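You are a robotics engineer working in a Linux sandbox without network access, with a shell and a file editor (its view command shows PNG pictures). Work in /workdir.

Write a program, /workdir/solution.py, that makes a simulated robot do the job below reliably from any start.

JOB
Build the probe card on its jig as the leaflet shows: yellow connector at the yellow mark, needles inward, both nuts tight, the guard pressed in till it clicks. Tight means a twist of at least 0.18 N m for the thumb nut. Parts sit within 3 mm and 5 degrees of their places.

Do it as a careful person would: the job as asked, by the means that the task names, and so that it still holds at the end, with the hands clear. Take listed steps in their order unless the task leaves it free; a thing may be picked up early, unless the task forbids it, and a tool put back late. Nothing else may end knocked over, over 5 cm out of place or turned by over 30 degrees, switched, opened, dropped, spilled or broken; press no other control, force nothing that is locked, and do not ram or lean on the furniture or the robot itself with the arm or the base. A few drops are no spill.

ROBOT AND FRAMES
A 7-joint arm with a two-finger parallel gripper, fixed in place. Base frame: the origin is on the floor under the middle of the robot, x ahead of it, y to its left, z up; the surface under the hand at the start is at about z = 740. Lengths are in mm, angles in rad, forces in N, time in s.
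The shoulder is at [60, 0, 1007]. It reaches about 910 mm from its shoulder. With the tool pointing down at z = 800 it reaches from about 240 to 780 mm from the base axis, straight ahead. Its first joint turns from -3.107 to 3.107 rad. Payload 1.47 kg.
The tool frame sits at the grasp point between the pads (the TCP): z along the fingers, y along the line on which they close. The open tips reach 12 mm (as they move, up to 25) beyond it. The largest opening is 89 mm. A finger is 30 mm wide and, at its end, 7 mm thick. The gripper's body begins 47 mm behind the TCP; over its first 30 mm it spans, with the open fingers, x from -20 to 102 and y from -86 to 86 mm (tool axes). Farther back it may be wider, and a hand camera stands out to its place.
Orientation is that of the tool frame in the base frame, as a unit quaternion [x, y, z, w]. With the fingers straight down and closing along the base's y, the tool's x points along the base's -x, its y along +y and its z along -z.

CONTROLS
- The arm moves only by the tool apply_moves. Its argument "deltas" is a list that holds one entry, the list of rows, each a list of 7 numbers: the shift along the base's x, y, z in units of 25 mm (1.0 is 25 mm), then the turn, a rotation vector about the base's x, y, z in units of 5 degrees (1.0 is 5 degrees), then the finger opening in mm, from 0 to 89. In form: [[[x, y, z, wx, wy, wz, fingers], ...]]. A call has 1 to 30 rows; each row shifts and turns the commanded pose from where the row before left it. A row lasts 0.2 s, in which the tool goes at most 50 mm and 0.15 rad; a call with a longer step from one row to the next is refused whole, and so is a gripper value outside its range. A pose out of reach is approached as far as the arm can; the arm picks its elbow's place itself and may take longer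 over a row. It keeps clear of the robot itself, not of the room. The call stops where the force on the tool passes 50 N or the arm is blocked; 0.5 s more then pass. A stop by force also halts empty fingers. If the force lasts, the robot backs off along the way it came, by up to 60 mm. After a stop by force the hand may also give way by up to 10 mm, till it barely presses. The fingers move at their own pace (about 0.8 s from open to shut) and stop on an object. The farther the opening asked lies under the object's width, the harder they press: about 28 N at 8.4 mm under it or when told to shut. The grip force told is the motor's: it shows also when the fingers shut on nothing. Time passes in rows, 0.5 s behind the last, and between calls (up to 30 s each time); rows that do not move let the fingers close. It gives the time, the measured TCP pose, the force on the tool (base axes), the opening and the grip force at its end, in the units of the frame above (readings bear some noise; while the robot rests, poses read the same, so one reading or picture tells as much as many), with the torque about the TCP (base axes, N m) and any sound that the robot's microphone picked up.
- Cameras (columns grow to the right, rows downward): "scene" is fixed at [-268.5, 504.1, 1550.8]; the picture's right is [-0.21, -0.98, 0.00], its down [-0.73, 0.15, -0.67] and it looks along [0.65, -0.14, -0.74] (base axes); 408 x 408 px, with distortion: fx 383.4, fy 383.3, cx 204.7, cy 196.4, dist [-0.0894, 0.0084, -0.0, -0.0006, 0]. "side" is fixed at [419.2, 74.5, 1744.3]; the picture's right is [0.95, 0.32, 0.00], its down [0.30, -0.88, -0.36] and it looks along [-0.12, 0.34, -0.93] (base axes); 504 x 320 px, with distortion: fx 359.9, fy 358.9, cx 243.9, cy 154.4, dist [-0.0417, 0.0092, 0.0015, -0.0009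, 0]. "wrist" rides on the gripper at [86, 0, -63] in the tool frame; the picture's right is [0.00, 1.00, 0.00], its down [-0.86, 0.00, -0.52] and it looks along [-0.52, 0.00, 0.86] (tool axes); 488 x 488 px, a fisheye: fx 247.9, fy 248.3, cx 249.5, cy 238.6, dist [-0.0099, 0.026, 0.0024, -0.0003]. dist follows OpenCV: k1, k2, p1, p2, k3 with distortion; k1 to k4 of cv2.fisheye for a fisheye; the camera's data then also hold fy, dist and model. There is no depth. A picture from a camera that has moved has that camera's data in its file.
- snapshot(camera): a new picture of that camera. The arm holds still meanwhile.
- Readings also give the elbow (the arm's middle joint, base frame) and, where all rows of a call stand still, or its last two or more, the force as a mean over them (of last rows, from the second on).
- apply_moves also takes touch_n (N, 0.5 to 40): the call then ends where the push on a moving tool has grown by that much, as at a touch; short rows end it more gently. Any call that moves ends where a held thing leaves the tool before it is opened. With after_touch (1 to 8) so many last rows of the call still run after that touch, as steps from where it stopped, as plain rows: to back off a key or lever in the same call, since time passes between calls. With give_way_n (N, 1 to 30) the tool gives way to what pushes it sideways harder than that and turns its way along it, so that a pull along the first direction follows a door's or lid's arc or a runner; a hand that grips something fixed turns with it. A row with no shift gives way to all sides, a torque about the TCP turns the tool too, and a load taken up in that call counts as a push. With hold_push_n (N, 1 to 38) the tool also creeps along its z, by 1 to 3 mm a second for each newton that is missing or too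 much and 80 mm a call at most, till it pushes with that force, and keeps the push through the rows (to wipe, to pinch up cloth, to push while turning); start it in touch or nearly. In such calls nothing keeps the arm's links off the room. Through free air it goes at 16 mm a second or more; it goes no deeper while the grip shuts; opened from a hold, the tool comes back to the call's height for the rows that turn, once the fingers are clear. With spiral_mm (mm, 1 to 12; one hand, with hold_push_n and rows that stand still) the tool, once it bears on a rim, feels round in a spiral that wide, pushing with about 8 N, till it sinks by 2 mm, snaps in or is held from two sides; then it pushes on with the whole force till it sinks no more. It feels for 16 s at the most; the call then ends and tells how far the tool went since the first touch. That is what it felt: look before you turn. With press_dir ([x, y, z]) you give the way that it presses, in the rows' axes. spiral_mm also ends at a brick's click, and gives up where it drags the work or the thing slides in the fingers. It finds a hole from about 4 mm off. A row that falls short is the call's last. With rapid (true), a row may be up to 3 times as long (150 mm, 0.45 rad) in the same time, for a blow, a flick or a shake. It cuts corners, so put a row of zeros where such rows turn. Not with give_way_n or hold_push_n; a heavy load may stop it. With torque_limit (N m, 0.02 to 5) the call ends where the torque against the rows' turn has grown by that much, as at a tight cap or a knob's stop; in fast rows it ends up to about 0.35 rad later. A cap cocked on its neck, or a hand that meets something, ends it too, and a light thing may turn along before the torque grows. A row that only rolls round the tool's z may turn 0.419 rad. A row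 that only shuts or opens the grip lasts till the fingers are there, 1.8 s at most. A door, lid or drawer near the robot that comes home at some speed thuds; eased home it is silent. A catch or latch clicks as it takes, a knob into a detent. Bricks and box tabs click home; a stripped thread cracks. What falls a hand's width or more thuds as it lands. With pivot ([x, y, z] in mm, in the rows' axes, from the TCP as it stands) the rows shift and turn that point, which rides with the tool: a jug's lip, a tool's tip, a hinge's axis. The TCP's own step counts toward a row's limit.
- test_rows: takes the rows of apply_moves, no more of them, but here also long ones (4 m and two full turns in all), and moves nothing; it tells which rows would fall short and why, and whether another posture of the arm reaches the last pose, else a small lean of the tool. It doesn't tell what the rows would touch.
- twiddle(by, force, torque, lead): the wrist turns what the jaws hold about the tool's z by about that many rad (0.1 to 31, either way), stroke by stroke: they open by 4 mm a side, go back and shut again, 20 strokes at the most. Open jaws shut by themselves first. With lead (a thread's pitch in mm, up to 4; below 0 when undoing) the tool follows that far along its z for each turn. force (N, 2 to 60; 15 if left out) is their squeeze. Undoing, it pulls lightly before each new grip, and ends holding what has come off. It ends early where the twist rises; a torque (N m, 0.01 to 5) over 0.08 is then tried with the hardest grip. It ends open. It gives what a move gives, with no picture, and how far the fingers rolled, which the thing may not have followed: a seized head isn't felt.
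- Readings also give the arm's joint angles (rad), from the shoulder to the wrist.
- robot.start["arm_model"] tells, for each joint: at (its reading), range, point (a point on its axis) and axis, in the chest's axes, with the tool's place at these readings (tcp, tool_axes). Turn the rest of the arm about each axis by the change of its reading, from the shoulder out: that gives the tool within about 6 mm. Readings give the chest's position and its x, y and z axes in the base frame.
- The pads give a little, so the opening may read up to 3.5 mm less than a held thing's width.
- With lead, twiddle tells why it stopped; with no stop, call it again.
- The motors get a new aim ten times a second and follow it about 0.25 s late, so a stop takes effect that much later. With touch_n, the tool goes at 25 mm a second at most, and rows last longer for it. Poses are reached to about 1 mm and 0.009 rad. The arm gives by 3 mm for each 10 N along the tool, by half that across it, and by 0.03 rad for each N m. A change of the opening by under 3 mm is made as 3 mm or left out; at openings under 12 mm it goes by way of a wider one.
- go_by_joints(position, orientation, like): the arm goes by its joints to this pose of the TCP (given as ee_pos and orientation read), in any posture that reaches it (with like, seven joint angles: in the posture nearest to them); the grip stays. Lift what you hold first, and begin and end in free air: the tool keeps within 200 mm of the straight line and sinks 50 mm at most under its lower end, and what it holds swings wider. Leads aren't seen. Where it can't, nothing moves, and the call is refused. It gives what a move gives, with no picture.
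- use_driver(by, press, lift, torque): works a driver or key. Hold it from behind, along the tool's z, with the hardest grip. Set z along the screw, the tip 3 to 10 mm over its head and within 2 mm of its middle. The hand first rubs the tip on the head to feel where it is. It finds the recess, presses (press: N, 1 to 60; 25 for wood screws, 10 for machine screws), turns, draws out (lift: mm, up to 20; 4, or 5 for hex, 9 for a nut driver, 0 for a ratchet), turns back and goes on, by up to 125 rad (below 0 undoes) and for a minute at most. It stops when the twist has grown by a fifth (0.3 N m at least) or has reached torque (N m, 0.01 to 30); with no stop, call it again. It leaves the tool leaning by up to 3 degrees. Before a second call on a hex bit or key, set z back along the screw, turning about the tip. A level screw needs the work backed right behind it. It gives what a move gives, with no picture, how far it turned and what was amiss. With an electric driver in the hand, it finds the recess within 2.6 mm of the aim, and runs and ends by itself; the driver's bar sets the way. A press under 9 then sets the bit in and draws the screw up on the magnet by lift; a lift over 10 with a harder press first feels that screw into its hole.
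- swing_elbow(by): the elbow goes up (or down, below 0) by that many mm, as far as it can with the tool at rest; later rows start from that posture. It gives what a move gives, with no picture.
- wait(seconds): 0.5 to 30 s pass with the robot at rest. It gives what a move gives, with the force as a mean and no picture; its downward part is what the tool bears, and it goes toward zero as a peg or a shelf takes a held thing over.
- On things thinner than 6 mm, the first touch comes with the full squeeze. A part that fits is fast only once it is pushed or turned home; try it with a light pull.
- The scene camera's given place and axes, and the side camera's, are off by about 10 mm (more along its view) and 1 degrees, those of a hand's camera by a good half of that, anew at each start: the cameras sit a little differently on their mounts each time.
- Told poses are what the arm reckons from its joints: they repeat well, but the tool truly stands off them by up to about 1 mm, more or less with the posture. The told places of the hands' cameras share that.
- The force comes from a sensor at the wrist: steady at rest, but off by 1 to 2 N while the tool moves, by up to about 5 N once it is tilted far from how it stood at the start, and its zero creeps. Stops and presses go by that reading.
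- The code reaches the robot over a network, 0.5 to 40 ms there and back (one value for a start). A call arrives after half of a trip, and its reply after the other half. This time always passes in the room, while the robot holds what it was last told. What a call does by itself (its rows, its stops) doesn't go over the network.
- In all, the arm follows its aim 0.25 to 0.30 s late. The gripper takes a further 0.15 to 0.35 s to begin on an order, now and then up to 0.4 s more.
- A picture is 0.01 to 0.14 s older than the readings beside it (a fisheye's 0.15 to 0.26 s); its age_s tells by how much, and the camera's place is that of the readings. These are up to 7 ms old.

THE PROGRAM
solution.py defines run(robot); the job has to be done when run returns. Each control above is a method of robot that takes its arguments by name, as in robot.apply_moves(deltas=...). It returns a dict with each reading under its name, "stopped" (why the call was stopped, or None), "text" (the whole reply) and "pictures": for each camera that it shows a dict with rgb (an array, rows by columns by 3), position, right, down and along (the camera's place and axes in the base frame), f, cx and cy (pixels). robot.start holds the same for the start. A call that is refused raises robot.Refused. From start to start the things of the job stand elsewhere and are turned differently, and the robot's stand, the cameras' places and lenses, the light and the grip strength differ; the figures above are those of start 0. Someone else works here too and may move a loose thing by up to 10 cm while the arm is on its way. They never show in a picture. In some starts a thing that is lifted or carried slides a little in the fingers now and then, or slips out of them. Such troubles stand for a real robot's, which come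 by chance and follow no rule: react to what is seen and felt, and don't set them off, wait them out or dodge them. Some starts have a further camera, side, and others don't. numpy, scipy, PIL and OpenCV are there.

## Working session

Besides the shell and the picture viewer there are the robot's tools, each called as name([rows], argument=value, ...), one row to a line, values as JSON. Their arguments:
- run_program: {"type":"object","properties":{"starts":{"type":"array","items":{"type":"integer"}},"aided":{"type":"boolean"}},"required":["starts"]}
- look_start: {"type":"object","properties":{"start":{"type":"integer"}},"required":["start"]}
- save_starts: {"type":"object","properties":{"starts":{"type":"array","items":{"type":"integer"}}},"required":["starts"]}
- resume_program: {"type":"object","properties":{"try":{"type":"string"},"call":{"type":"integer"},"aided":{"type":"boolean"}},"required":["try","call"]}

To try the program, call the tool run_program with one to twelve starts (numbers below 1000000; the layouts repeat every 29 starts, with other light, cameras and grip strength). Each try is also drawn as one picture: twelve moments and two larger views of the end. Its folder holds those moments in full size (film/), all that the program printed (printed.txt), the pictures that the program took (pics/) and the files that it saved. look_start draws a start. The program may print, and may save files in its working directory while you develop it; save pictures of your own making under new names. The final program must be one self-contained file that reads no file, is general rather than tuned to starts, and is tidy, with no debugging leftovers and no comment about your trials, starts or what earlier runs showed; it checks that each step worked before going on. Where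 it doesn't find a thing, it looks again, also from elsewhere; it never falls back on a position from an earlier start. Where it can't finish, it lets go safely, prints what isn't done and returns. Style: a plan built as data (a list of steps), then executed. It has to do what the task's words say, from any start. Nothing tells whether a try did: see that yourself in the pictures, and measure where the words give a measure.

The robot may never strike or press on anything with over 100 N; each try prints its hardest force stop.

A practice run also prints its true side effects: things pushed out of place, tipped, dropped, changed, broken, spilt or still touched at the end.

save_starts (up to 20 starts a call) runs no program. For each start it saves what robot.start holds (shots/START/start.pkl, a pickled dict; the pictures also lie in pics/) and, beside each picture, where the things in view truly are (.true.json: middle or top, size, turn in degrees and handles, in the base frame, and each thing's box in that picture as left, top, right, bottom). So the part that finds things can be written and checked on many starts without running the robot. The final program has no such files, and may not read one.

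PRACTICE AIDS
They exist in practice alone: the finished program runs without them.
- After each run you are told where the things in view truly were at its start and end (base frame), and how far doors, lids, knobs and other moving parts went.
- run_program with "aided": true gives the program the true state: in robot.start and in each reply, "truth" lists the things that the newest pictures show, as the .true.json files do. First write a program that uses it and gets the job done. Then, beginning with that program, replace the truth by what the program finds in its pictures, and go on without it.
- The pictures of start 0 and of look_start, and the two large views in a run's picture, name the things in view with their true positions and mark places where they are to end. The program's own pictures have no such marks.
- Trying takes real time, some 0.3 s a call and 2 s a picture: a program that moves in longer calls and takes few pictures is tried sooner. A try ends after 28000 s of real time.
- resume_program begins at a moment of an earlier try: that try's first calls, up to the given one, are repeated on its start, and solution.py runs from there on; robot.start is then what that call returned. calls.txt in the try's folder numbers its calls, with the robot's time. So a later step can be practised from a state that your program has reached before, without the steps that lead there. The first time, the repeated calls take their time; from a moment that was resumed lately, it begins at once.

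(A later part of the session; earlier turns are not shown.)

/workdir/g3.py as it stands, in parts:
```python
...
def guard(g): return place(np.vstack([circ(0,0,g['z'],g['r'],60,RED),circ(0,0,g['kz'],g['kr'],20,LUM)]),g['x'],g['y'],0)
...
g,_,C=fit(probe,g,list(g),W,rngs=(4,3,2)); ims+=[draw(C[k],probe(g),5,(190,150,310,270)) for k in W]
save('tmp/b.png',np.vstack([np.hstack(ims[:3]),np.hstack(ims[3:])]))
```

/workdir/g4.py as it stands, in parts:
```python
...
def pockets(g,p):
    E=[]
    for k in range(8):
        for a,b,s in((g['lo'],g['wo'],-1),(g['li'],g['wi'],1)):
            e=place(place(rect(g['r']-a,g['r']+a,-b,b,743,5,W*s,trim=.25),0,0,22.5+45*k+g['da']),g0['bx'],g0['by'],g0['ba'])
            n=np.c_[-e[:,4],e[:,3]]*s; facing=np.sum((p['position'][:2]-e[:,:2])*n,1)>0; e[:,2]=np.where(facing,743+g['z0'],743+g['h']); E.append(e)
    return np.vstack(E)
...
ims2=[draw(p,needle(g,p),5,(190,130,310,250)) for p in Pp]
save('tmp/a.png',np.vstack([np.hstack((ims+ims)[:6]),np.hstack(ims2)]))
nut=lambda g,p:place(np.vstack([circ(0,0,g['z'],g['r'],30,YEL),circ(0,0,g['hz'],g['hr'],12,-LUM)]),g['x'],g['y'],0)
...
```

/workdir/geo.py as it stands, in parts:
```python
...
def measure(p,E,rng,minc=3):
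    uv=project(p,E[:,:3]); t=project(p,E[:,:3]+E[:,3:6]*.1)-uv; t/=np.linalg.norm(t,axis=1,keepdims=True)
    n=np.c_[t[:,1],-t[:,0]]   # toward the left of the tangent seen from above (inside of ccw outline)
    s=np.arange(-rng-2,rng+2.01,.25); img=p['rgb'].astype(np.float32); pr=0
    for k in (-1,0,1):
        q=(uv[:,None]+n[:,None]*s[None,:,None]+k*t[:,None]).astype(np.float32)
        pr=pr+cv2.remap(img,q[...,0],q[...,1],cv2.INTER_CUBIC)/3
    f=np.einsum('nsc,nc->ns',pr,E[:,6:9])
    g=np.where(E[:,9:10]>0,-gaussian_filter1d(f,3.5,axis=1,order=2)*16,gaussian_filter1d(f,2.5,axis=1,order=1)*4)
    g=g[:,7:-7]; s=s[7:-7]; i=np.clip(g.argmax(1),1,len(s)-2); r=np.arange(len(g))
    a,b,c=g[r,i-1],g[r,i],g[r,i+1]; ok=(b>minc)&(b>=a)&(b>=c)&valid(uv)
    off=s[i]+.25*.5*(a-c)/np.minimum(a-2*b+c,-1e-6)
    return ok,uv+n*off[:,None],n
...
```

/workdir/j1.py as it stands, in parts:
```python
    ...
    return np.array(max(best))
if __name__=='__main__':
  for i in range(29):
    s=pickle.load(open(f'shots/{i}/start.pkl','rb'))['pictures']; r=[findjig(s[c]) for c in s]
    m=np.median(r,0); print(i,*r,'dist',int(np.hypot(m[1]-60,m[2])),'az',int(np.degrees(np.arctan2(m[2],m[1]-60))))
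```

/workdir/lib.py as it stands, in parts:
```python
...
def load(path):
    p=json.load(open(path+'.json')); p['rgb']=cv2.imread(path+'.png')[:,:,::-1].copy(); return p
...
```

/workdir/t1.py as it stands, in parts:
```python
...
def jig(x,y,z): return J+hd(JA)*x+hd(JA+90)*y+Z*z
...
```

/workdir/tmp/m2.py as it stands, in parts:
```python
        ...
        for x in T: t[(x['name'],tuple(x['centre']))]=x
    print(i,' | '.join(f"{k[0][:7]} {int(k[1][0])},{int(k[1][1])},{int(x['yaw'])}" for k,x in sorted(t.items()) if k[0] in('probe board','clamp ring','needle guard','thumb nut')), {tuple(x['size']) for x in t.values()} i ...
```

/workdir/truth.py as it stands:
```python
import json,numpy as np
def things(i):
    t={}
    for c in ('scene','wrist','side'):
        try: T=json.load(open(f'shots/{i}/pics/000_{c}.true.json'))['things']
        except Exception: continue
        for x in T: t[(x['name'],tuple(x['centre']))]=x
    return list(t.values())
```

View /workdir/tmp/s.png

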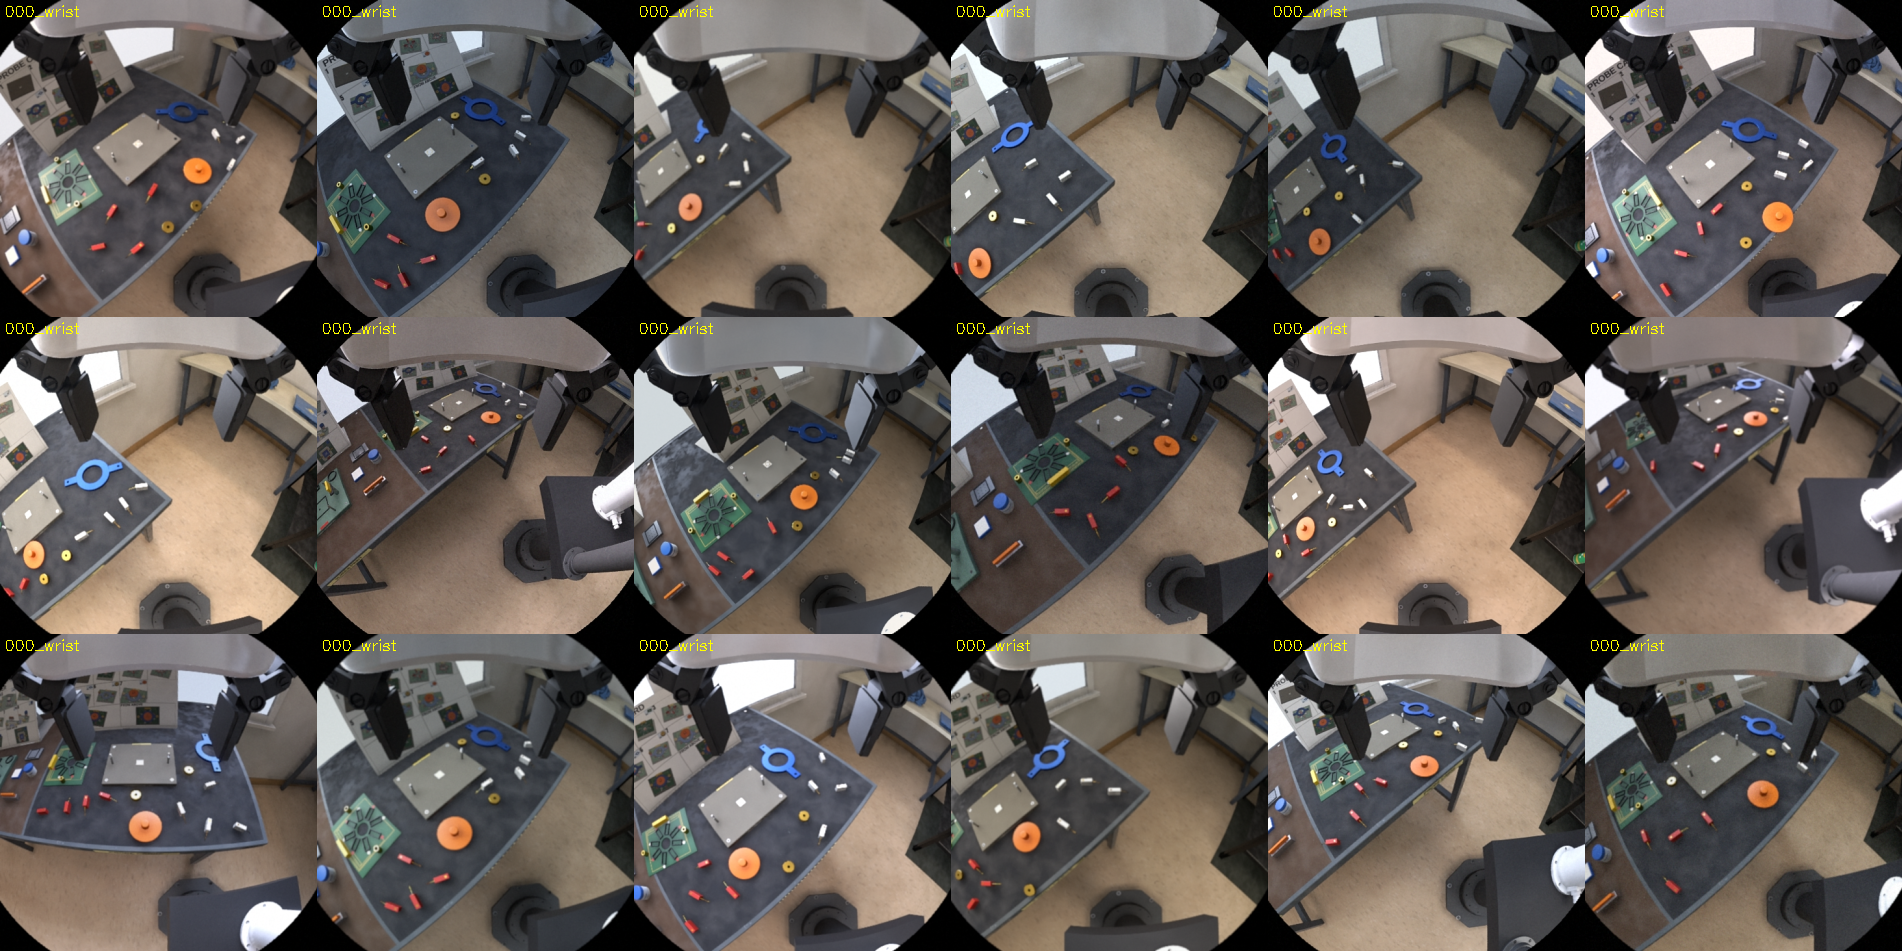

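```bash
mkdir -p /workdir/src; cd /workdir; cat > src/a_shapes.py <<'EOF'
"""Builds the probe card on its jig: board, eight probes, clamp ring, two thumb nuts, guard.

Each part is modelled as a few coloured solids and is located by fitting the model's edges to
pictures of the hand camera, which is first calibrated on the jig.
Lengths are in mm, angles in degrees, forces in N; a pose is a 4 x 4 matrix.
"""
from dataclasses import dataclass
from functools import cached_property

import cv2
import numpy as np
from numpy.linalg import inv, norm
from scipy.ndimage import gaussian_filter1d, maximum_filter
from scipy.spatial.transform import Rotation

TABLE = 740.0


class Trouble(Exception):
    """A step of the job cannot be finished."""


# ---------------------------------------------------------------- poses

def pose(x=0.0, y=0.0, z=0.0, yaw=0.0, pitch=0.0, roll=0.0):
    frame = np.eye(4)
    frame[:3, :3] = Rotation.from_euler("ZYX", [yaw, pitch, roll], degrees=True).as_matrix()
    frame[:3, 3] = x, y, z
    return frame


def nudge(change):
    """The pose given by a shift and a rotation vector."""
    frame = np.eye(4)
    frame[:3, :3] = cv2.Rodrigues(np.radians(change[3:6]))[0]
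    frame[:3, 3] = change[:3]
    return frame


def difference(start, end):
    """The shift and the rotation vector, in base axes, that lead from one pose to another."""
    turn = Rotation.from_matrix(end[:3, :3] @ start[:3, :3].T).as_rotvec(degrees=True)
    return np.r_[end[:3, 3] - start[:3, 3], turn]


def apply(frame, points):
    return np.asarray(points, float) @ frame[:3, :3].T + frame[:3, 3]


def raised(frame, height):
    return pose(z=height) @ frame


def bearing(vector):
    return np.degrees(np.arctan2(vector[1], vector[0]))


def wrap(angle):
    return (angle + 180) % 360 - 180


def apart(first, second):
    """The distance of two poses, seen from above."""
    return norm(first[:2, 3] - second[:2, 3])


# ---------------------------------------------------------------- models of the parts

def tone(red, green, blue):
    """A colour as damped brightness, redness and yellowness, so that shading matters little."""
    return np.stack([(red + green + blue) / 6, red - green, (red + green) / 2 - blue], axis=-1)


MAT, GREY, SHADE = tone(58, 58, 64), tone(112, 111, 110), tone(66, 66, 70)
WHITE, BLACK, GREEN = tone(195, 195, 198), tone(25, 27, 28), tone(45, 95, 62)
RED, BLUE, ORANGE = tone(175, 48, 48), tone(35, 70, 160), tone(215, 110, 55)
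YELLOW, BRASS, DULL_BRASS = tone(200, 175, 60), tone(170, 140, 60), tone(62, 58, 52)
UNKNOWN = np.full(3, np.nan)


@dataclass(eq=False)
class Solid:
    """A box, or a cylinder if it has a radius, with an optional bore along its z axis."""
    colour: np.ndarray
    frame: np.ndarray
    bounds: np.ndarray
    radius: float = 0.0
    bore: float = 0.0

    def depth(self, origin, rays):
        """How far along each ray, given in the solid's frame, it is met (inf if not at all)."""
        def within(radius):
            square = rays[:, 0] ** 2 + rays[:, 1] ** 2
            middle = -(rays[:, :2] @ origin[:2]) / square
            half = middle ** 2 + (radius ** 2 - origin[:2] @ origin[:2]) / square
            half = np.sign(half) * np.sqrt(np.abs(half))
            return middle - half, middle + half

        rays = rays + 1e-9
        low, high = (self.bounds[:, 0] - origin) / rays, (self.bounds[:, 1] - origin) / rays
        enter, leave = np.minimum(low, high).max(1), np.maximum(low, high).min(1)
        if self.radius:
            near, far = within(self.radius)
            enter, leave = np.maximum(enter, near), np.minimum(leave, far)
        if self.bore:
            near, far = within(self.bore)
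            enter = np.where((near < enter) & (enter < far), far, enter)
        return np.where((0 < enter) & (enter < leave), enter, np.inf)

    def edges(self, spacing):
        """Points along the edges, each paired with a point slightly farther along its edge."""
        (x0, x1), (y0, y1), (z0, z1) = self.bounds
        corners = [] if self.radius else [(x0, y0), (x1, y0), (x1, y1), (x0, y1)]
        lines = [((*corner, z0), (*corner, z1)) for corner in corners]
        pairs = []
        for z in (z0, z1) if z1 - z0 > 0.5 else (z1,):
            lines += [((*corners[i - 1], z), (*corners[i], z)) for i in range(len(corners))]
            for radius in filter(None, (self.radius, self.bore)):
                count = max(8, int(2 * np.pi * radius / spacing))
                angle = np.arange(count)[:, None] * 2 * np.pi / count + [0, 0.01]
                pairs.append(np.dstack([radius * np.cos(angle), radius * np.sin(angle), 0 * angle + z]))
        for start, end in np.array(lines):
            count = int(norm(end - start) / spacing)
            share = (np.arange(count)[:, None, None] + [[1.0], [1.01]]) / (count + 1)
            pairs.append(start + share * (end - start))
        return apply(self.frame, np.concatenate(pairs))


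def block(colour, x, y, z, at=pose(), bore=0.0):
    return Solid(colour, at, np.array([x, y, z], float), bore=bore)


def disc(colour, radius, z, at=pose(), bore=0.0):
    return Solid(colour, at, np.array([(-radius, radius), (-radius, radius), z], float), radius, bore)


@dataclass(eq=False)
class Kind:
    """A sort of part. Its origin lies in the middle of its underside."""
    name: str
    solids: list
    colour: np.ndarray = None   # of the patch by which it is first noticed
    patch: float = 0.0          # that patch's radius
    period: float = 360.0       # the turn after which it looks the same; 0 if it is round
    spacing: float = 2.0        # of the points along its edges

    @cached_property
    def edges(self):
        return np.concatenate([solid.edges(self.spacing) for solid in self.solids])

    @cached_property
    def radius(self):
        return norm(self.edges[:, 0, :2], axis=1).max()

    @cached_property
    def height(self):
        return self.edges[:, 0, 2].max()


@dataclass(eq=False)
class Thing:
    kind: Kind
    pose: np.ndarray
    support: float = 0.0        # the share of its visible edges that the last fit confirmed

    @property
    def points(self):
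        return apply(self.pose, self.kind.edges[:, 0])


STUDS = [pose(yaw=yaw) @ pose(x=80) for yaw in (0, 180)]
POCKETS = [pose(yaw=22.5 + 45 * k) @ pose(x=43, z=3) for k in range(8)]
RED_POCKETS, WHITE_POCKETS = POCKETS[0::2], POCKETS[1::2]

JIG = Kind("jig", [
    block(SHADE, (-99.8, 99.8), (-72.9, 86.7), (0, 13.3)),
    block(GREY, (-99.8, 99.8), (-72.9, 86.7), (13.3, 13.7)),
    block(WHITE, (-10, 10), (-10, 10), (13.7, 16)),
    block(YELLOW, (-30.2, 30.2), (82, 86.6), (13.7, 14)),
    *[disc(UNKNOWN, 3.5, (14, 52.3), at) for at in STUDS],
], WHITE, patch=10, spacing=4)

BOARD = Kind("board", [
    block(GREEN, (-92, 92), (-66, 80), (0, 3), bore=17.65),
    block(YELLOW, (-28, 28), (66, 78), (3, 19)),
    *[disc(DULL_BRASS, 7.25, (3, 20.6), at, bore=3.63) for at in STUDS],
    *[disc(BRASS, 7.25, (20.6, 21), at, bore=3.63) for at in STUDS],
    *[disc(RED, 4.45, (0, 0.1), at @ pose(x=22.7)) for at in RED_POCKETS],
    *[disc(WHITE, 4.45, (0, 0.1), at @ pose(x=22.7)) for at in WHITE_POCKETS],
    *[block(BLACK, x, y, (0, 5), at @ pose(yaw=yaw)) for at in POCKETS for yaw in (0, 180)
      for x, y in (((-17.6, 17.6), (5.6, 7.6)), ((15.6, 17.6), (-7.6, 7.6)))],
], GREEN, patch=70, spacing=5)

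RED_PROBE, WHITE_PROBE = (Kind(name, [
    block(colour, (-15, 15), (-5, 5), (0, 18)),
    disc(BRASS, 1.8, (18, 18.1), pose(x=9)),
    block(BRASS, (-21.4, 0), (-0.6, 0.6), (-0.6, 0.6), pose(x=-15, z=12.7, pitch=-20.8)),
], colour, patch=10) for name, colour in (("red probe", RED), ("white probe", WHITE)))

RING = Kind("clamp ring", [
    disc(BLUE, 52, (0, 9), bore=32),
    *[block(BLUE, (-30, 11), (-11, 11), (0, 8.5), at, bore=3.6) for at in STUDS],
], BLUE, patch=55, period=180, spacing=3)

NUT = Kind("thumb nut", [
    disc(DULL_BRASS, 13, (0, 14.4), bore=3.1),
    disc(BRASS, 13, (14.4, 14.8), bore=3.1),
], BRASS, patch=13, period=0)

GUARD = Kind("guard", [
    disc(ORANGE, 31.5, (0, 8)),
    disc(ORANGE, 37, (8.5, 11.5)),
    disc(ORANGE, 8.2, (11.5, 26)),
], ORANGE, patch=37, period=0, spacing=3)


def hand(opening):
    """The gripper in the tool frame: finger tips, finger links and body."""
    gap = opening / 2
    reach = np.interp(opening, (35, 70, 89), (25, 21, 14))
    sides = (pose(), pose(yaw=180))
    return Kind("hand", [
        *[block(UNKNOWN, (-15.5, 15.5), (gap - 0.5, gap + 8), (reach - 38, reach), at) for at in sides],
        *[block(UNKNOWN, (-17, 17), (gap - 0.5, gap + 24), (-47, reach - 38), at) for at in sides],
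        block(UNKNOWN, (-20, 40), (-86, 86), (-77, -47)),
    ], spacing=5)


EOF
cat > src/b_vision.py <<'EOF'
# ---------------------------------------------------------------- seeing

ON_TABLE = (20, 20, 0.2, 0.1, 0.1, 10)      # how far a fit may shift and turn a thing, in its own axes
ANY_WAY = (20, 20, 10, 2, 2, 10)
CONFIRMED = 0.6                             # the support from which a thing counts as seen


def colours_along(origin, rays, things):
    """The colour that the models show along each ray."""
    nearest, colours = np.full(len(rays), np.inf), np.tile(MAT, (len(rays), 1))
    for thing in things:
        off_line = norm(np.cross(rays, thing.pose[:3, 3] - origin), axis=1) / norm(rays, axis=1)
        close = np.flatnonzero(off_line < thing.kind.radius + abs(thing.kind.height))
        for solid in thing.kind.solids if close.size else ():
            to_solid = inv(thing.pose @ solid.frame)
            depth = solid.depth(apply(to_solid, origin), rays[close] @ to_solid[:3, :3].T)
            nearer = depth < nearest[close]
            nearest[close[nearer]], colours[close[nearer]] = depth[nearer], solid.colour
    return colours


def sample(image, pixels):
    """The image's colours at an array (rows, columns, 2) of pixel positions."""
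    return cv2.remap(image, pixels.astype(np.float32), None, cv2.INTER_CUBIC)


class View:
    """One picture of the hand camera."""

    def __init__(self, picture, mount, cover=()):
        self.picture, self.cover = picture, list(cover)
        self.told = np.eye(4)
        self.told[:3] = np.column_stack([picture[key] for key in ("right", "down", "along", "position")])
        self.pose = self.told @ mount
        self.image = tone(*np.moveaxis(picture["rgb"].astype(np.float32), 2, 0))
        self.centre = np.array([picture["cx"], picture["cy"]])

    def project(self, points, camera=None):
        local = apply(inv(self.pose if camera is None else camera), points)
        off_axis = np.hypot(local[..., 0], local[..., 1]) + 1e-9
        angle = np.arctan2(off_axis, local[..., 2])
        bent = angle * np.polyval([*self.picture["dist"][::-1], 1], angle ** 2)
        focal = self.picture["f"], self.picture["fy"]
        return local[..., :2] * (bent / off_axis)[..., None] * focal + self.centre

    def shows(self, pixels):
        inside = np.all((pixels > 3) & (pixels < np.array(self.image.shape[1::-1]) - 4), axis=-1)
        return inside & (norm(pixels - self.centre, axis=-1) < 1.05 * self.picture["f"])

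    def outline(self, thing, others, every=1):
        """The thing's visible colour edges: model points, pixels, normals and steps of colour."""
        edges = thing.kind.edges[::every]
        origin = self.pose[:3, 3]
        here, onward = np.moveaxis(apply(thing.pose, edges), 1, 0)
        rays = here - origin
        across = np.cross(rays, onward - here)
        across *= 0.1 / (norm(across, axis=1, keepdims=True) + 1e-9)
        sides = colours_along(origin, np.r_[rays + across, rays - across], [thing, *others, *self.cover])
        steps = sides[:len(rays)] - sides[len(rays):]
        pixels = self.project(here)
        normals = (self.project(onward) - pixels) @ [[0, 1], [-1, 0]]
        normals *= np.sign(np.sum(normals * (self.project(here + across) - pixels), axis=1))[:, None]
        normals /= norm(normals, axis=1, keepdims=True) + 1e-12
        keep = (norm(steps, axis=1) > 18) & self.shows(pixels)
        return edges[keep, 0], pixels[keep], normals[keep], steps[keep]

    def measure(self, thing, others, reach):
        """Looks for each edge within `reach` pixels of where the model puts it."""
        points, pixels, normals, steps = self.outline(thing, others)
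        if not len(points):
            return points, pixels, normals, np.zeros(0), np.zeros(0, bool)
        offsets = np.arange(-reach - 2, reach + 2.1, 0.25)
        lines = pixels[:, None] + normals[:, None] * offsets[:, None]
        along = (normals @ [[0, 1], [-1, 0]])[:, None]
        colours = np.mean([sample(self.image, lines + k * along) for k in (-1, 0, 1)], axis=0)
        profile = np.einsum("nsc,nc->ns", colours, steps / np.sum(steps ** 2, axis=1, keepdims=True))
        slope = 4 * gaussian_filter1d(profile, 2.5, axis=1, order=1)[:, 7:-7]
        best = 1 + (slope * (1 - 0.5 * (offsets[7:-7] / reach) ** 2))[:, 1:-1].argmax(axis=1)
        for _ in range(3):
            around = np.take_along_axis(slope, best[:, None] + [-1, 0, 1], axis=1)
            best = np.clip(best + around.argmax(axis=1) - 1, 1, slope.shape[1] - 2)
        before, peak, after = np.take_along_axis(slope, best[:, None] + [-1, 0, 1], axis=1).T
        found = (peak > 0.06) & (peak >= before) & (peak >= after)
        offset = offsets[best + 7] + (before - after) / np.minimum(before - 2 * peak + after, -1e-6) / 8
        return points, pixels + normals * offset[:, None], normals, np.sign(steps[:, 0]), found

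    @cached_property
    def from_above(self):
        """The picture laid onto the table in 2.5 mm cells: the cells' places and colours."""
        x, y = np.meshgrid(*(self.pose[axis, 3] + np.arange(-500, 500, 2.5) for axis in (0, 1)))
        places = np.dstack([x, y, np.full_like(x, TABLE)])
        pixels = self.project(places)
        return places, np.where(self.shows(pixels)[..., None], sample(self.image, pixels), MAT)

    def patches(self, kind, count):
        """The likeliest places of the kind's patch of colour."""
        places, colours = self.from_above
        wanted, seen = kind.colour - MAT, colours - MAT
        share = seen @ wanted / (wanted @ wanted)
        alike = np.clip(share - 1.5 * norm(seen - share[..., None] * wanted, axis=2) / norm(wanted), 0, 1)
        size = kind.patch / 2.5
        heat = cv2.GaussianBlur(alike, (0, 0), 0.7 * size) - cv2.GaussianBlur(alike, (0, 0), 1.5 * size)
        peaks = (heat == maximum_filter(heat, int(2 * size))) & (heat > 0.02)
        places = places[peaks][np.argsort(-heat[peaks])[:count]]
        height = min(0.7 * kind.height, 15)
        return places + (self.pose[:3, 3] - places) * height / (self.pose[2, 3] - TABLE)


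def solve(misfit, change, slack, tolerance):
    """Robust least squares over `change`, each entry of which is held near 0 by its slack."""
    stiffness = np.asarray(slack, float) ** -2
    for _ in range(5):
        error = misfit(change)
        slopes = np.array([misfit(change + step) - error for step in np.eye(len(change)) * 1e-3]) * 1e3
        weighted = slopes / (1 + (error / tolerance) ** 2)
        change = change - np.linalg.solve(weighted @ slopes.T + np.diag(stiffness),
                                          weighted @ error + stiffness * change)
    return change


def fit(view, thing, others, slack, reaches=(4, 2.5, 1.5)):
    """The thing, moved to where its edges match the picture's."""
    fitted = Thing(thing.kind, thing.pose)
    change = np.zeros(7)    # the last entry is how far bright areas bleed over their edges
    for reach in reaches:
        points, pixels, normals, brighter, found = view.measure(fitted, others, reach)
        if found.sum() < 8:
            return Thing(thing.kind, thing.pose)

        def misfit(trial):
            gaps = view.project(apply(thing.pose @ nudge(trial), points)) - pixels
            return (np.sum(gaps * normals, axis=1) - trial[6] * brighter)[found]

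        change = solve(misfit, change, (*slack, 0.3), reach / 3)
        fitted.pose = thing.pose @ nudge(change)
    fitted.support = np.sum(np.abs(misfit(change)) < 0.8) / (len(points) + 4)
    return fitted


def search(view, kind, base, others, slack=ON_TABLE):
    """The best match of the kind near the pose `base`, turned any way about the vertical."""
    step = max(kind.patch / 12, 2.0)
    shifts = np.array([(x, y, 0) for x in range(-5, 6) for y in range(-5, 6)]) * step
    blur = max(1.0, 0.7 * step * view.picture["f"] / norm(base[:3, 3] - view.pose[:3, 3]))
    image = cv2.GaussianBlur(view.image, (0, 0), blur)
    turns = np.arange(0, kind.period or 1, np.clip(np.degrees(2.5 * step / kind.radius), 4, 12))
    scores, trials = [], []
    for turn in turns:
        thing = Thing(kind, pose(*base[:3, 3], turn) @ pose(*-base[:3, 3]) @ base)
        points, _, normals, steps = view.outline(thing, (), 1 + len(kind.edges) // 500)
        if len(points) < 8:
            continue
        pixels = view.project(apply(thing.pose, points) + shifts[:, None])
        rise = sample(image, pixels + 1.5 * blur * normals) - sample(image, pixels - 1.5 * blur * normals)
        match = np.tanh(3 * np.sum(rise * steps, axis=2) / np.sum(steps ** 2, axis=1)).mean(axis=1)
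        scores.append(match.max())
        trials.append(Thing(kind, pose(*shifts[match.argmax()]) @ thing.pose))
    scores = np.array(scores)
    peaks = np.flatnonzero((scores >= np.roll(scores, 1)) & (scores >= np.roll(scores, -1)) & (scores > 0.15))
    fits = [fit(view, trials[i], others, slack, (2 + 2 * blur, 2 + blur, 2.5, 1.5))
            for i in peaks[np.argsort(-scores[peaks])[:3]]]
    return max(fits, key=lambda thing: thing.support, default=Thing(kind, base))


EOF
cat > dev.py <<'EOF'
import glob,pickle,json,time,sys
exec(''.join(open(f).read() for f in sorted(glob.glob('/workdir/src/[a-y]_*.py'))))
np.set_printoptions(precision=2,suppress=True,linewidth=200)
from truth import things as true_things
def loadpic(path):
    p=json.load(open(path+'.json')); p['rgb']=cv2.imread(path+'.png')[:,:,::-1].copy(); return p
def toolof(p):
    M=np.eye(4); s,c=0.5165,0.8563; M[:3]=np.column_stack([[0,1,0],[-c,0,-s],[-s,0,c],[86,0,-63.6]])
    T=np.eye(4); T[:3]=np.column_stack([p[k] for k in('right','down','along','position')]); return T@inv(M)
def show(T): return np.r_[T[:3,3],Rotation.from_matrix(T[:3,:3]).as_euler('ZYX',degrees=True)]
def overlay(view,things,sc=2,box=None,others=None,reach=1.5):
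    im=cv2.resize(view.picture['rgb'],None,fx=sc,fy=sc,interpolation=cv2.INTER_CUBIC)
    def dot(u,col): cv2.circle(im,tuple(np.int32(((np.clip(u,-999,999)+.5)*sc-.5)*16)),12,col,-1,cv2.LINE_AA,4)
    for h in view.cover:
        for u in view.project(h.points): dot(u,(0,120,255))
    for t in things:
        pts,_,_,_,found=view.measure(t,[o for o in (things if others is None else others) if o is not t],reach)
        for u,f in zip(view.project(apply(t.pose,pts)),found): dot(u,(0,255,255) if f else (255,0,255))
    if box is not None: im=im[box[1]*sc:box[3]*sc,box[0]*sc:box[2]*sc]
    return np.ascontiguousarray(im[::-1,::-1])
def save(name,rgb): cv2.imwrite(name,np.ascontiguousarray(rgb[:,:,::-1]))
def tile(ims,cols):
    h=max(i.shape[0] for i in ims); w=max(i.shape[1] for i in ims)
    ims=[np.pad(i,((0,h-i.shape[0]),(0,w-i.shape[1]),(0,0))) for i in ims]
    while len(ims)%cols: ims.append(ims[0]*0)
    return np.vstack([np.hstack(ims[i:i+cols]) for i in range(0,len(ims),cols)])
EOF
cat > v1.py <<'EOF'
from dev import *
for i in map(int,sys.argv[1:]):
    s=pickle.load(open(f'shots/{i}/start.pkl','rb')); p=s['pictures']['wrist']
    v=View(p,np.eye(4),[Thing(hand(89),toolof(p))]); t0=time.time()
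    c=[search(v,JIG,pose(x,y,TABLE),[],ANY_WAY) for x,y,_ in v.patches(JIG,10)]
    b=max(c,key=lambda t:t.support); print(i,np.array([t.support for t in c]),show(b.pose),round(time.time()-t0,1),flush=True)
EOF
export OMP_NUM_THREADS=1; python3 v1.py $(seq 0 19) > tmp/o1 & python3 v1.py $(seq 20 39) > tmp/o2; wait; cat tmp/o1 tmp/o2
```

```text
0 [0.2  0.3  0.15 0.98 0.17 0.   0.11 0.17 0.21 0.19] [401.9  455.89 734.77 -44.9   -0.03  -0.45] 4.4
1 [0.25 0.4  0.15 0.97 0.46 0.2  0.48 0.12 0.53 0.46] [538.22 387.03 744.65 -45.03   0.26  -0.56] 4.1
2 [0.98 0.   0.22 0.08 0.13 0.32 0.57 0.3  0.31 0.25] [512.5  424.72 743.47 -45.37  -0.22   0.22] 4.0
3 [0.1  0.   0.96 0.2  0.29 0.31 0.11 0.14 0.   0.21] [509.01 422.33 738.86 -45.78  -0.21   0.32] 4.0
4 [0.12 0.19 0.   0.34 0.98 0.16 0.17 0.16 0.15 0.32] [505.63 358.24 739.13 -45.26  -0.29  -0.07] 4.7
5 [0.13 0.26 0.27 0.37 0.97 0.25 0.18 0.2  0.4  0.17] [446.67 421.44 728.99 -45.11   0.64  -0.7 ] 4.2
6 [0.96 0.08 0.28 0.15 0.   0.   0.16 0.39 0.27 0.21] [444.5  421.32 732.93 -44.99   0.21  -0.23] 4.0
7 [0.11 0.17 0.2  0.16 0.19 0.98 0.2  0.14 0.   0.08] [512.33 356.73 732.48 -45.1    0.57   0.07] 4.3
8 [0.97 0.16 0.24 0.23 0.   0.17 0.33 0.47 0.19 0.25] [496.12 492.15 749.07 -44.81   0.02  -0.13] 4.2
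9 [0.   0.13 0.19 0.15 0.98 0.2  0.22 0.17 0.   0.28] [474.56 528.1  742.15 -45.64   0.17  -0.07] 4.5
10 [0.2  0.   0.12 0.15 0.11 0.17 0.15 0.12 0.   0.98] [479.25 458.32 735.86 -45.45  -0.12   0.07] 4.2
11 [0.21 0.24 0.17 0.22 0.5  0.98 0.36 0.17 0.54 0.22] [505.7  348.   740.64 -45.27   0.15  -1.01] 4.4
12 [0.92 0.14 0.18 0.36 0.18 0.16 0.18 0.15 0.17 0.15] [361.12 496.02 741.1  -45.07   0.54   0.39] 4.2
13 [0.43 0.44 0.23 0.4  0.98 0.   0.17 0.25 0.17 0.23] [436.93 494.97 742.79 -44.7    0.33  -0.22] 4.3
14 [0.23 0.45 0.35 0.5  0.13 0.19 0.24 0.66 0.24 0.55] [ 109.97 -120.12  742.06 -156.87   -0.06    0.9 ] 4.1
15 [0.26 0.5  0.28 0.38 0.38 0.29 0.19 0.21 0.19 0.22] [498.75 265.34 753.15 -44.63   0.27   0.92] 4.3
16 [0.29 0.33 0.38 0.29 0.27 0.17 0.36 0.18 0.25 0.32] [172.67 850.13 731.9   44.94  -2.98   1.43] 4.5
17 [0.19 0.12 0.11 0.97 0.14 0.31 0.18 0.62 0.13 0.14] [434.98 499.72 750.57 -44.6    0.22   0.11] 4.3
18 [0.97 0.17 0.28 0.33 0.26 0.29 0.32 0.29 0.23 0.12] [469.59 390.44 751.13 -44.67   0.32   0.02] 4.6
19 [0.45 0.14 0.45 0.54 0.3  0.45 0.31 0.21 0.98 0.4 ] [573.98 352.49 736.6  -44.9   -0.11  -0.92] 4.2
20 [0.15 0.17 0.19 0.16 0.98 0.38 0.28 0.19 0.21 0.2 ] [472.37 390.02 745.12 -44.56   0.12   0.03] 4.4
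21 [0.98 0.2  0.19 0.13 0.   0.5  0.29 0.19 0.   0.51] [378.16 430.23 740.08 -45.13   0.56   0.85] 4.0
22 [0.98 0.29 0.2  0.   0.21 0.26 0.36 0.2  0.18 0.35] [579.33 412.55 744.4  -45.56  -0.4   -0.62] 4.1
23 [0.29 0.11 0.34 0.28 0.96 0.   0.17 0.18 0.1  0.15] [469.08 525.76 744.53 -44.62   0.57  -0.13] 4.2
24 [0.97 0.15 0.23 0.29 0.31 0.4  0.26 0.22 0.3  0.23] [502.49 487.92 739.6  -44.88   0.07  -0.4 ] 4.5
25 [0.2  0.18 0.   0.21 0.98 0.18 0.31 0.12 0.21 0.26] [407.73 458.62 737.34 -44.97   0.32  -0.38] 4.5
26 [0.98 0.1  0.36 0.18 0.17 0.18 0.21 0.   0.42 0.23] [540.73 316.35 740.81 -44.52   0.25  -0.4 ] 4.3
27 [0.28 0.18 0.33 0.3  0.31 0.19 0.14 0.22 0.15 0.14] [309.86 379.06 741.31 -44.86  -0.08   0.58] 4.2
28 [0.16 0.17 0.   0.16 0.32 0.11 0.17 0.19 0.21 0.14] [361.76 187.79 738.87 179.18   0.56   0.74] 4.5
29 [0.14 0.32 0.15 0.   0.98 0.32 0.26 0.13 0.19 0.5 ] [395.61 459.99 731.68 -45.19   0.06  -0.68] 4.6
30 [0.94 0.19 0.23 0.08 0.18 0.33 0.21 0.23 0.2  0.11] [540.42 392.38 737.19 -45.14   0.04   0.25] 4.1
31 [0.14 0.08 0.25 0.13 0.97 0.19 0.25 0.15 0.34 0.21] [504.35 430.4  746.51 -44.34   0.41  -0.1 ] 4.1
32 [0.97 0.   0.37 0.14 0.13 0.23 0.   0.   0.23 0.23] [498.24 423.58 744.84 -44.3    0.14   0.08] 4.1
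33 [0.16 0.22 0.   0.   0.22 0.19 0.13 0.2  0.29 0.31] [586.52 307.4  737.54 135.64  -1.85  -2.19] 4.7
34 [0.45 0.97 0.12 0.35 0.41 0.17 0.17 0.44 0.3  0.  ] [441.43 427.81 747.83 -45.44   0.48  -0.22] 4.5
35 [0.97 0.16 0.35 0.31 0.   0.16 0.1  0.19 0.17 0.21] [444.87 422.1  744.25 -45.12  -0.12   0.23] 4.3
36 [0.97 0.34 0.21 0.37 0.36 0.6  0.14 0.33 0.35 0.15] [503.45 349.33 736.74 -44.54   0.6   -0.36] 4.3
37 [0.27 0.21 0.46 0.28 0.26 0.19 0.9  0.17 0.34 0.15] [514.76 489.91 739.02 -45.27   0.35   0.34] 4.2
38 [0.32 0.1  0.14 0.13 0.98 0.18 0.   0.24 0.33 0.39] [470.21 538.58 754.88 -45.13   0.23   0.45] 4.3
39 [0.95 0.23 0.33 0.19 0.53 0.24 0.28 0.16 0.41 0.36] [475.83 464.54 742.85 -45.14  -0.04   0.41] 4.5
```

```bash
cd /workdir; python3 - <<'EOF'
s=open('src/b_vision.py').read()
old=s[s.index("        heat = cv2.GaussianBlur(alike"):s.index("        peaks = (heat ==")]
new='''        alike = cv2.GaussianBlur(alike, (0, 0), 0.6 * size)
        around = [np.roll(alike, np.round(2.5 * size * np.array([np.cos(a), np.sin(a)])).astype(int), (0, 1))
                  for a in np.arange(12) * np.pi / 6]
        heat = alike - np.sort(around, axis=0)[-3]
'''
s=s.replace(old,new); open('src/b_vision.py','w').write(s)
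EOF
cat > v2.py <<'EOF'
from dev import *
N={'probe board':BOARD,'red probe':RED_PROBE,'white probe':WHITE_PROBE,'clamp ring':RING,'thumb nut':NUT,'needle guard':GUARD}
def truepose(t):
    k=N[t['name']]; P=pose(*t['centre'][:2],TABLE,t['yaw'])
    return P@pose(y=-7) if k is BOARD else P@pose(x=11.5) if 'probe' in k.name else P
if __name__=='__main__':
  for i in map(int,sys.argv[1:]):
    s=pickle.load(open(f'shots/{i}/start.pkl','rb')); p=s['pictures']['wrist']
    v=View(p,np.eye(4),[Thing(hand(89),toolof(p))]); t0=time.time()
    for n,(x,y,_) in enumerate(v.patches(JIG,12)):
        b=search(v,JIG,pose(x,y,TABLE),[],ANY_WAY)
        if b.support>.8: break
    else: print(i,'no jig'); continue
    flat=pose(*b.pose[:2,3],TABLE,show(b.pose)[3]); v=View(p,inv(v.told)@flat@inv(b.pose)@v.told,v.cover); jig=Thing(JIG,flat)
    print(i,'jig seed',n,end=' ')
    for name,k in N.items():
        T=[truepose(t) for t in true_things(i) if t['name']==name]; c=[search(v,k,pose(x,y,TABLE),[jig]) for x,y,_ in v.patches(k,len(T)+5)]
        out=[]
        for P in T:
            m=[t for t in c if apart(t.pose,P)<25]; vis=len(v.outline(Thing(k,P),[jig])[0])/max(1,len(View.outline(v,Thing(k,jig.pose@pose(y=-120)),[])[0]))
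            if m: t=max(m,key=lambda t:t.support); e=wrap((show(t.pose)-show(P))[3]*360/k.period)*k.period/360 if k.period else 0; out.append(f'{t.support*100:.0f}'+(f'[{e:.0f}]' if abs(e)>6 else ''))
            else: out.append('-' if vis<.5 else 'MISS')
        f=max([t.support for t in c if all(apart(t.pose,P)>25 for P in T)],default=0)
        print(name.split()[0][0]+name.split()[1][0],','.join(out),f'(f{f*100:.0f})',end=' | ')
    print(round(time.time()-t0),flush=True)
EOF
export OMP_NUM_THREADS=1; python3 v2.py $(seq 0 19) > tmp/o1 & python3 v2.py $(seq 20 39) > tmp/o2; wait; cat tmp/o1 tmp/o2
```

```text
0 jig seed 4 pb - (f0) | rp 81,84,-,- (f59) | wp 69,70,63,63 (f60) | cr 96 (f0) | tn 92,95 (f31) | ng 95 (f32) | 6
1 jig seed 2 pb MISS (f0) | rp 63,71,78,72 (f51) | wp 70,60[176],MISS,57 (f65) | cr 87 (f11) | tn 95,91 (f48) | ng 95 (f21) | 5
2 jig seed 0 pb MISS (f0) | rp 78,79,93,84 (f81) | wp 66,74,70,72 (f64) | cr 86 (f0) | tn 91,93 (f40) | ng 95 (f21) | 5
3 jig seed 2 pb - (f0) | rp 76,-,-,- (f23) | wp 53,40[176],74,59 (f50) | cr 85 (f0) | tn 94,MISS (f32) | ng 95 (f0) | 3
4 jig seed 4 pb - (f0) | rp 82,85,-,- (f45) | wp 68,67[179],73,75 (f51) | cr 81 (f0) | tn 95,95 (f77) | ng 95 (f34) | 6
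5 jig seed 4 pb - (f0) | rp -,-,-,- (f25) | wp 62,76,75,65 (f64) | cr 93 (f0) | tn -,MISS (f34) | ng 92 (f11) | 4
6 jig seed 0 pb - (f0) | rp -,-,-,- (f36) | wp 67,83,81,74 (f38) | cr 84 (f0) | tn -,- (f70) | ng 95 (f32) | 3
7 jig seed 4 pb 86 (f0) | rp 60,77,67,80 (f75) | wp 43[12],59,73,64 (f72) | cr 93 (f16) | tn 96,94 (f43) | ng 95 (f63) | 6
8 jig seed 0 pb - (f0) | rp 76,-,-,- (f55) | wp 84,65,61,69 (f53) | cr 93 (f0) | tn 94,94 (f20) | ng 95 (f0) | 4
9 jig seed 4 pb 80 (f0) | rp 67,76,76,78 (f56) | wp 73,64,70[-6],68 (f62) | cr 92 (f0) | tn 95,95 (f36) | ng 96 (f35) | 7
10 jig seed 5 pb MISS (f0) | rp 76,75,63,- (f84) | wp 64[178],81,71,45 (f69) | cr 93 (f0) | tn MISS,94 (f44) | ng 96 (f26) | 6
11 jig seed 4 pb MISS (f0) | rp 62,76,78,80 (f51) | wp 73,77,67,67[-179] (f72) | cr 88 (f23) | tn 96,95 (f44) | ng 95 (f30) | 5
12 jig seed 0 pb 61 (f0) | rp 64,71,57,77 (f55) | wp 64[-179],67,MISS,67[-10] (f68) | cr MISS (f12) | tn 77,81 (f44) | ng 95 (f22) | 4
13 jig seed 4 pb - (f0) | rp 88,-,-,- (f29) | wp 70,58,65,82 (f64) | cr 86 (f0) | tn 91,94 (f32) | ng 95 (f9) | 6
14 no jig
15 jig seed 6 pb MISS (f0) | rp 80,72,81,76 (f39) | wp 65,66[177],65[8],86 (f73) | cr 98 (f12) | tn 94,94 (f31) | ng 95 (f0) | 6
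16 no jig
17 jig seed 3 pb MISS (f0) | rp 83,83,71,67 (f32) | wp 70,73,67[177],MISS (f48) | cr 88 (f17) | tn 95,92 (f45) | ng 95 (f14) | 6
18 jig seed 0 pb - (f0) | rp 83,73,78,72 (f34) | wp 51[177],60,70,58 (f53) | cr 88 (f0) | tn 94,MISS (f52) | ng 95 (f11) | 4
19 jig seed 6 pb 83 (f0) | rp 83,71,74,81 (f42) | wp 67,81,69[179],MISS (f59) | cr 90 (f12) | tn 94,94 (f42) | ng 95 (f21) | 8
20 jig seed 3 pb MISS (f0) | rp 80,83,83,- (f64) | wp 84,85,84,80 (f72) | cr 86 (f0) | tn 94,94 (f47) | ng 95 (f14) | 6
21 jig seed 0 pb 94 (f0) | rp 75,82,79,79 (f46) | wp 73,76,69[-180],79 (f42) | cr 95 (f0) | tn 95,95 (f53) | ng 96 (f49) | 5
22 jig seed 0 pb 26[180] (f0) | rp 76,79,81,77 (f49) | wp -,-,-,- (f55) | cr MISS (f0) | tn 92,53 (f38) | ng 81 (f0) | 4
23 jig seed 3 pb - (f0) | rp 78,-,-,- (f37) | wp 63[-178],65,59[176],55[-179] (f46) | cr 90 (f0) | tn 87,94 (f31) | ng 92 (f58) | 5
24 jig seed 0 pb - (f0) | rp 85,89,-,- (f40) | wp 77,36[9],67,71 (f58) | cr 94 (f0) | tn 90,79 (f28) | ng 95 (f26) | 4
25 jig seed 4 pb - (f0) | rp 87,-,-,- (f56) | wp 65,78,80,71 (f57) | cr 93 (f0) | tn 92,95 (f47) | ng 95 (f26) | 6
26 jig seed 1 pb 76 (f0) | rp 72,67,79,64 (f52) | wp 67,75,69,68[179] (f39) | cr 90 (f0) | tn 96,91 (f49) | ng 95 (f25) | 5
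27 no jig
28 jig seed 6 pb MISS (f0) | rp 78,78,78,69 (f45) | wp 36[-179],47,73,62 (f51) | cr 92 (f18) | tn MISS,MISS (f43) | ng 95 (f32) | 7
29 jig seed 4 pb - (f0) | rp 85,88,-,- (f41) | wp 60,67,60,67 (f53) | cr 94 (f0) | tn 94,95 (f39) | ng 95 (f30) | 5
30 jig seed 0 pb - (f0) | rp 74,71,75,- (f24) | wp 71,54,66,70 (f58) | cr 81 (f0) | tn 93,94 (f39) | ng 95 (f26) | 3
31 jig seed 4 pb MISS (f0) | rp 79,67,68,78 (f29) | wp 58[177],47,64[179],56 (f54) | cr MISS (f27) | tn 93,78 (f33) | ng 95 (f17) | 5
32 jig seed 0 pb - (f0) | rp MISS,-,-,- (f31) | wp 72,61,82,79 (f51) | cr 82 (f0) | tn 89,94 (f24) | ng 95 (f0) | 3
33 jig seed 7 pb MISS (f0) | rp 83,66,77,78 (f82) | wp 71,57,64,69 (f51) | cr 89 (f0) | tn 96,94 (f51) | ng 95 (f22) | 7
34 jig seed 2 pb - (f0) | rp -,-,-,- (f33) | wp 73,72,70,74 (f42) | cr 93 (f0) | tn -,94 (f32) | ng 91 (f0) | 4
35 jig seed 0 pb - (f0) | rp 63[180],74,81,- (f26) | wp 65,57,65,62 (f62) | cr 90 (f0) | tn 85,94 (f25) | ng 95 (f0) | 3
36 jig seed 2 pb - (f0) | rp -,-,-,- (f34) | wp 83,88,66,63 (f63) | cr 85 (f0) | tn -,94 (f23) | ng 95 (f10) | 5
37 jig seed 3 pb MISS (f0) | rp 82,73,73,81 (f42) | wp 69,MISS,69,MISS (f84) | cr MISS (f21) | tn MISS,90 (f38) | ng 95 (f20) | 5
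38 jig seed 4 pb - (f0) | rp 79,78,-,- (f40) | wp 58,80,61,73 (f61) | cr 96 (f0) | tn 94,95 (f53) | ng 95 (f32) | 7
39 jig seed 0 pb 73 (f0) | rp 78,75,76,67 (f52) | wp 55[-171],62,0[9],- (f77) | cr 93 (f10) | tn MISS,94 (f35) | ng 95 (f13) | 4
```

```bash
cd /workdir; python3 - <<'EOF'
s=open('src/b_vision.py').read()
old=s[s.index("        wanted, seen = kind.colour - MAT"):s.index("        size = kind.patch / 2.5")]
new='''        weights = (1, 1, 1) if kind.colour is WHITE else (0, 1, 1)
        wanted, seen = (kind.colour - MAT) * weights, (colours - MAT) * weights
        share = seen @ wanted / (wanted @ wanted)
        alike = np.clip(share - 1.5 * norm(seen - share[..., None] * wanted, axis=2) / norm(wanted), 0, 1)
'''
s=s.replace(old,new); open('src/b_vision.py','w').write(s)
s=open('src/a_shapes.py').read()
s=s.replace('''

def hand(opening):''','''
LEAFLET = Kind("leaflet", [
    block(tone(150, 150, 150), (-215, 215), (0, 325), (-0.4, 0), pose(roll=55)),
], patch=150, spacing=6)


def hand(opening):''')
open('src/a_shapes.py','w').write(s)
EOF
cat > v3.py <<'EOF'
from dev import *
ims=[]
for i in (1,2,11,19,21,28,39,9):
    s=pickle.load(open(f'shots/{i}/start.pkl','rb')); p=s['pictures']['wrist']
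    v=View(p,np.eye(4),[Thing(hand(89),toolof(p))]); t0=time.time()
    for n,(x,y,_) in enumerate(v.patches(JIG,12)):
        b=search(v,JIG,pose(x,y,TABLE),[],ANY_WAY)
        if b.support>.8: break
    flat=pose(*b.pose[:2,3],TABLE,show(b.pose)[3]); v=View(p,inv(v.told)@flat@inv(b.pose)@v.told,v.cover); jig=Thing(JIG,flat)
    L=search(v,LEAFLET,flat@pose(y=190),[jig],(50,20,.2,3,.1,10)); print(i,L.support,show(inv(flat)@L.pose))
    c=[search(v,BOARD,pose(x,y,TABLE),[jig]) for x,y,_ in v.patches(BOARD,2)]; print([t.support for t in c])
    ims.append(overlay(v,[jig,L]+c,1,reach=3))
save('tmp/a.png',tile(ims,4))
from ba import adj
M=nudge([0.86,0.29,-3.99,*np.degrees([-.0057,.0031,.0014])]); ims=[]
for n,w in(('004',23.5),('008',14.9),('020',14.9)):
    p=loadpic(f'runs/008_start0/pics/{n}_wrist'); T=toolof(p); v=View(p,M,[Thing(hand(w),T)])
    jig=Thing(JIG,pose(400.5,459.7,740,-44.9)); b=Thing(BOARD,pose(248.5,625.5,740,54) if n<'020' else pose(403.6,461,800,-44))
    t0=time.time(); b=fit(v,b,[jig],(3,3,3,2,2,3),(8,5,2.5,1.5)); print(b.support,show(b.pose),show(inv(T)@b.pose@STUDS[1]),time.time()-t0)
    j=fit(v,jig,[b],(.7,.7,.2,.1,.1,.2)); print(j.support,show(j.pose))
    ims.append(overlay(v,[b,j],2,(0,60,400,440)))
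save('tmp/b.png',tile(ims,3)[:,:2400])
EOF
python3 v3.py
```

```text
1 0.10377358490566038 [  20.48  263.6    -0.01 -104.64    0.03   -1.61]
[np.float64(0.8180354267310789)]
2 0.4166666666666667 [  79.55  218.98   -0.   -169.5    -0.02   -0.44]
[np.float64(0.9017160686427457), 0.0]
11 0.18823529411764706 [-34.53 141.05  -0.   104.28  -0.    -0.14]
[np.float64(0.8768233387358185)]
19 0.38372093023255816 [ 45.16 147.     0.   107.15   0.     0.33]
[np.float64(0.8349358974358975)]
21 0.08823529411764706 [-42.54 210.28   0.   127.35  -0.01   2.32]
[np.float64(0.9403973509933775), 0.0]
28 0.7454545454545455 [ 25.41 208.82   0.   157.57  -0.     0.03]
[0.0]
39 0.175 [  8.97 119.1   -0.    34.41   0.01   0.15]
[np.float64(0.7281399046104928)]
9 0.7724137931034483 [-79.24 189.25  -0.01 -15.72  -0.03   1.48]
[np.float64(0.7967213114754098)]
0.8408304498269896 [247.23 625.4  740.    54.18   0.1   -0.01] [   1.18   -1.38   60.8   -89.87    0.19 -179.94] 0.1283247470855713
0.8333333333333334 [400.65 459.45 740.03 -44.84   0.02  -0.02]
0.8066528066528067 [248.24 626.04 739.96  54.16   0.18  -0.04] [   1.38   -0.14   30.08  -90.4     0.22 -179.88] 0.11041140556335449
0.0 [400.5 459.7 740.  -44.9   0.    0. ]
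0.8773388773388774 [402.56 460.24 799.88 -44.26   0.37  -0.25] [   1.47   -0.15   30.04  -90.46    0.34 -179.84] 0.11458086967468262
0.8366533864541833 [400.32 459.43 739.97 -44.9    0.01  -0.01]
```

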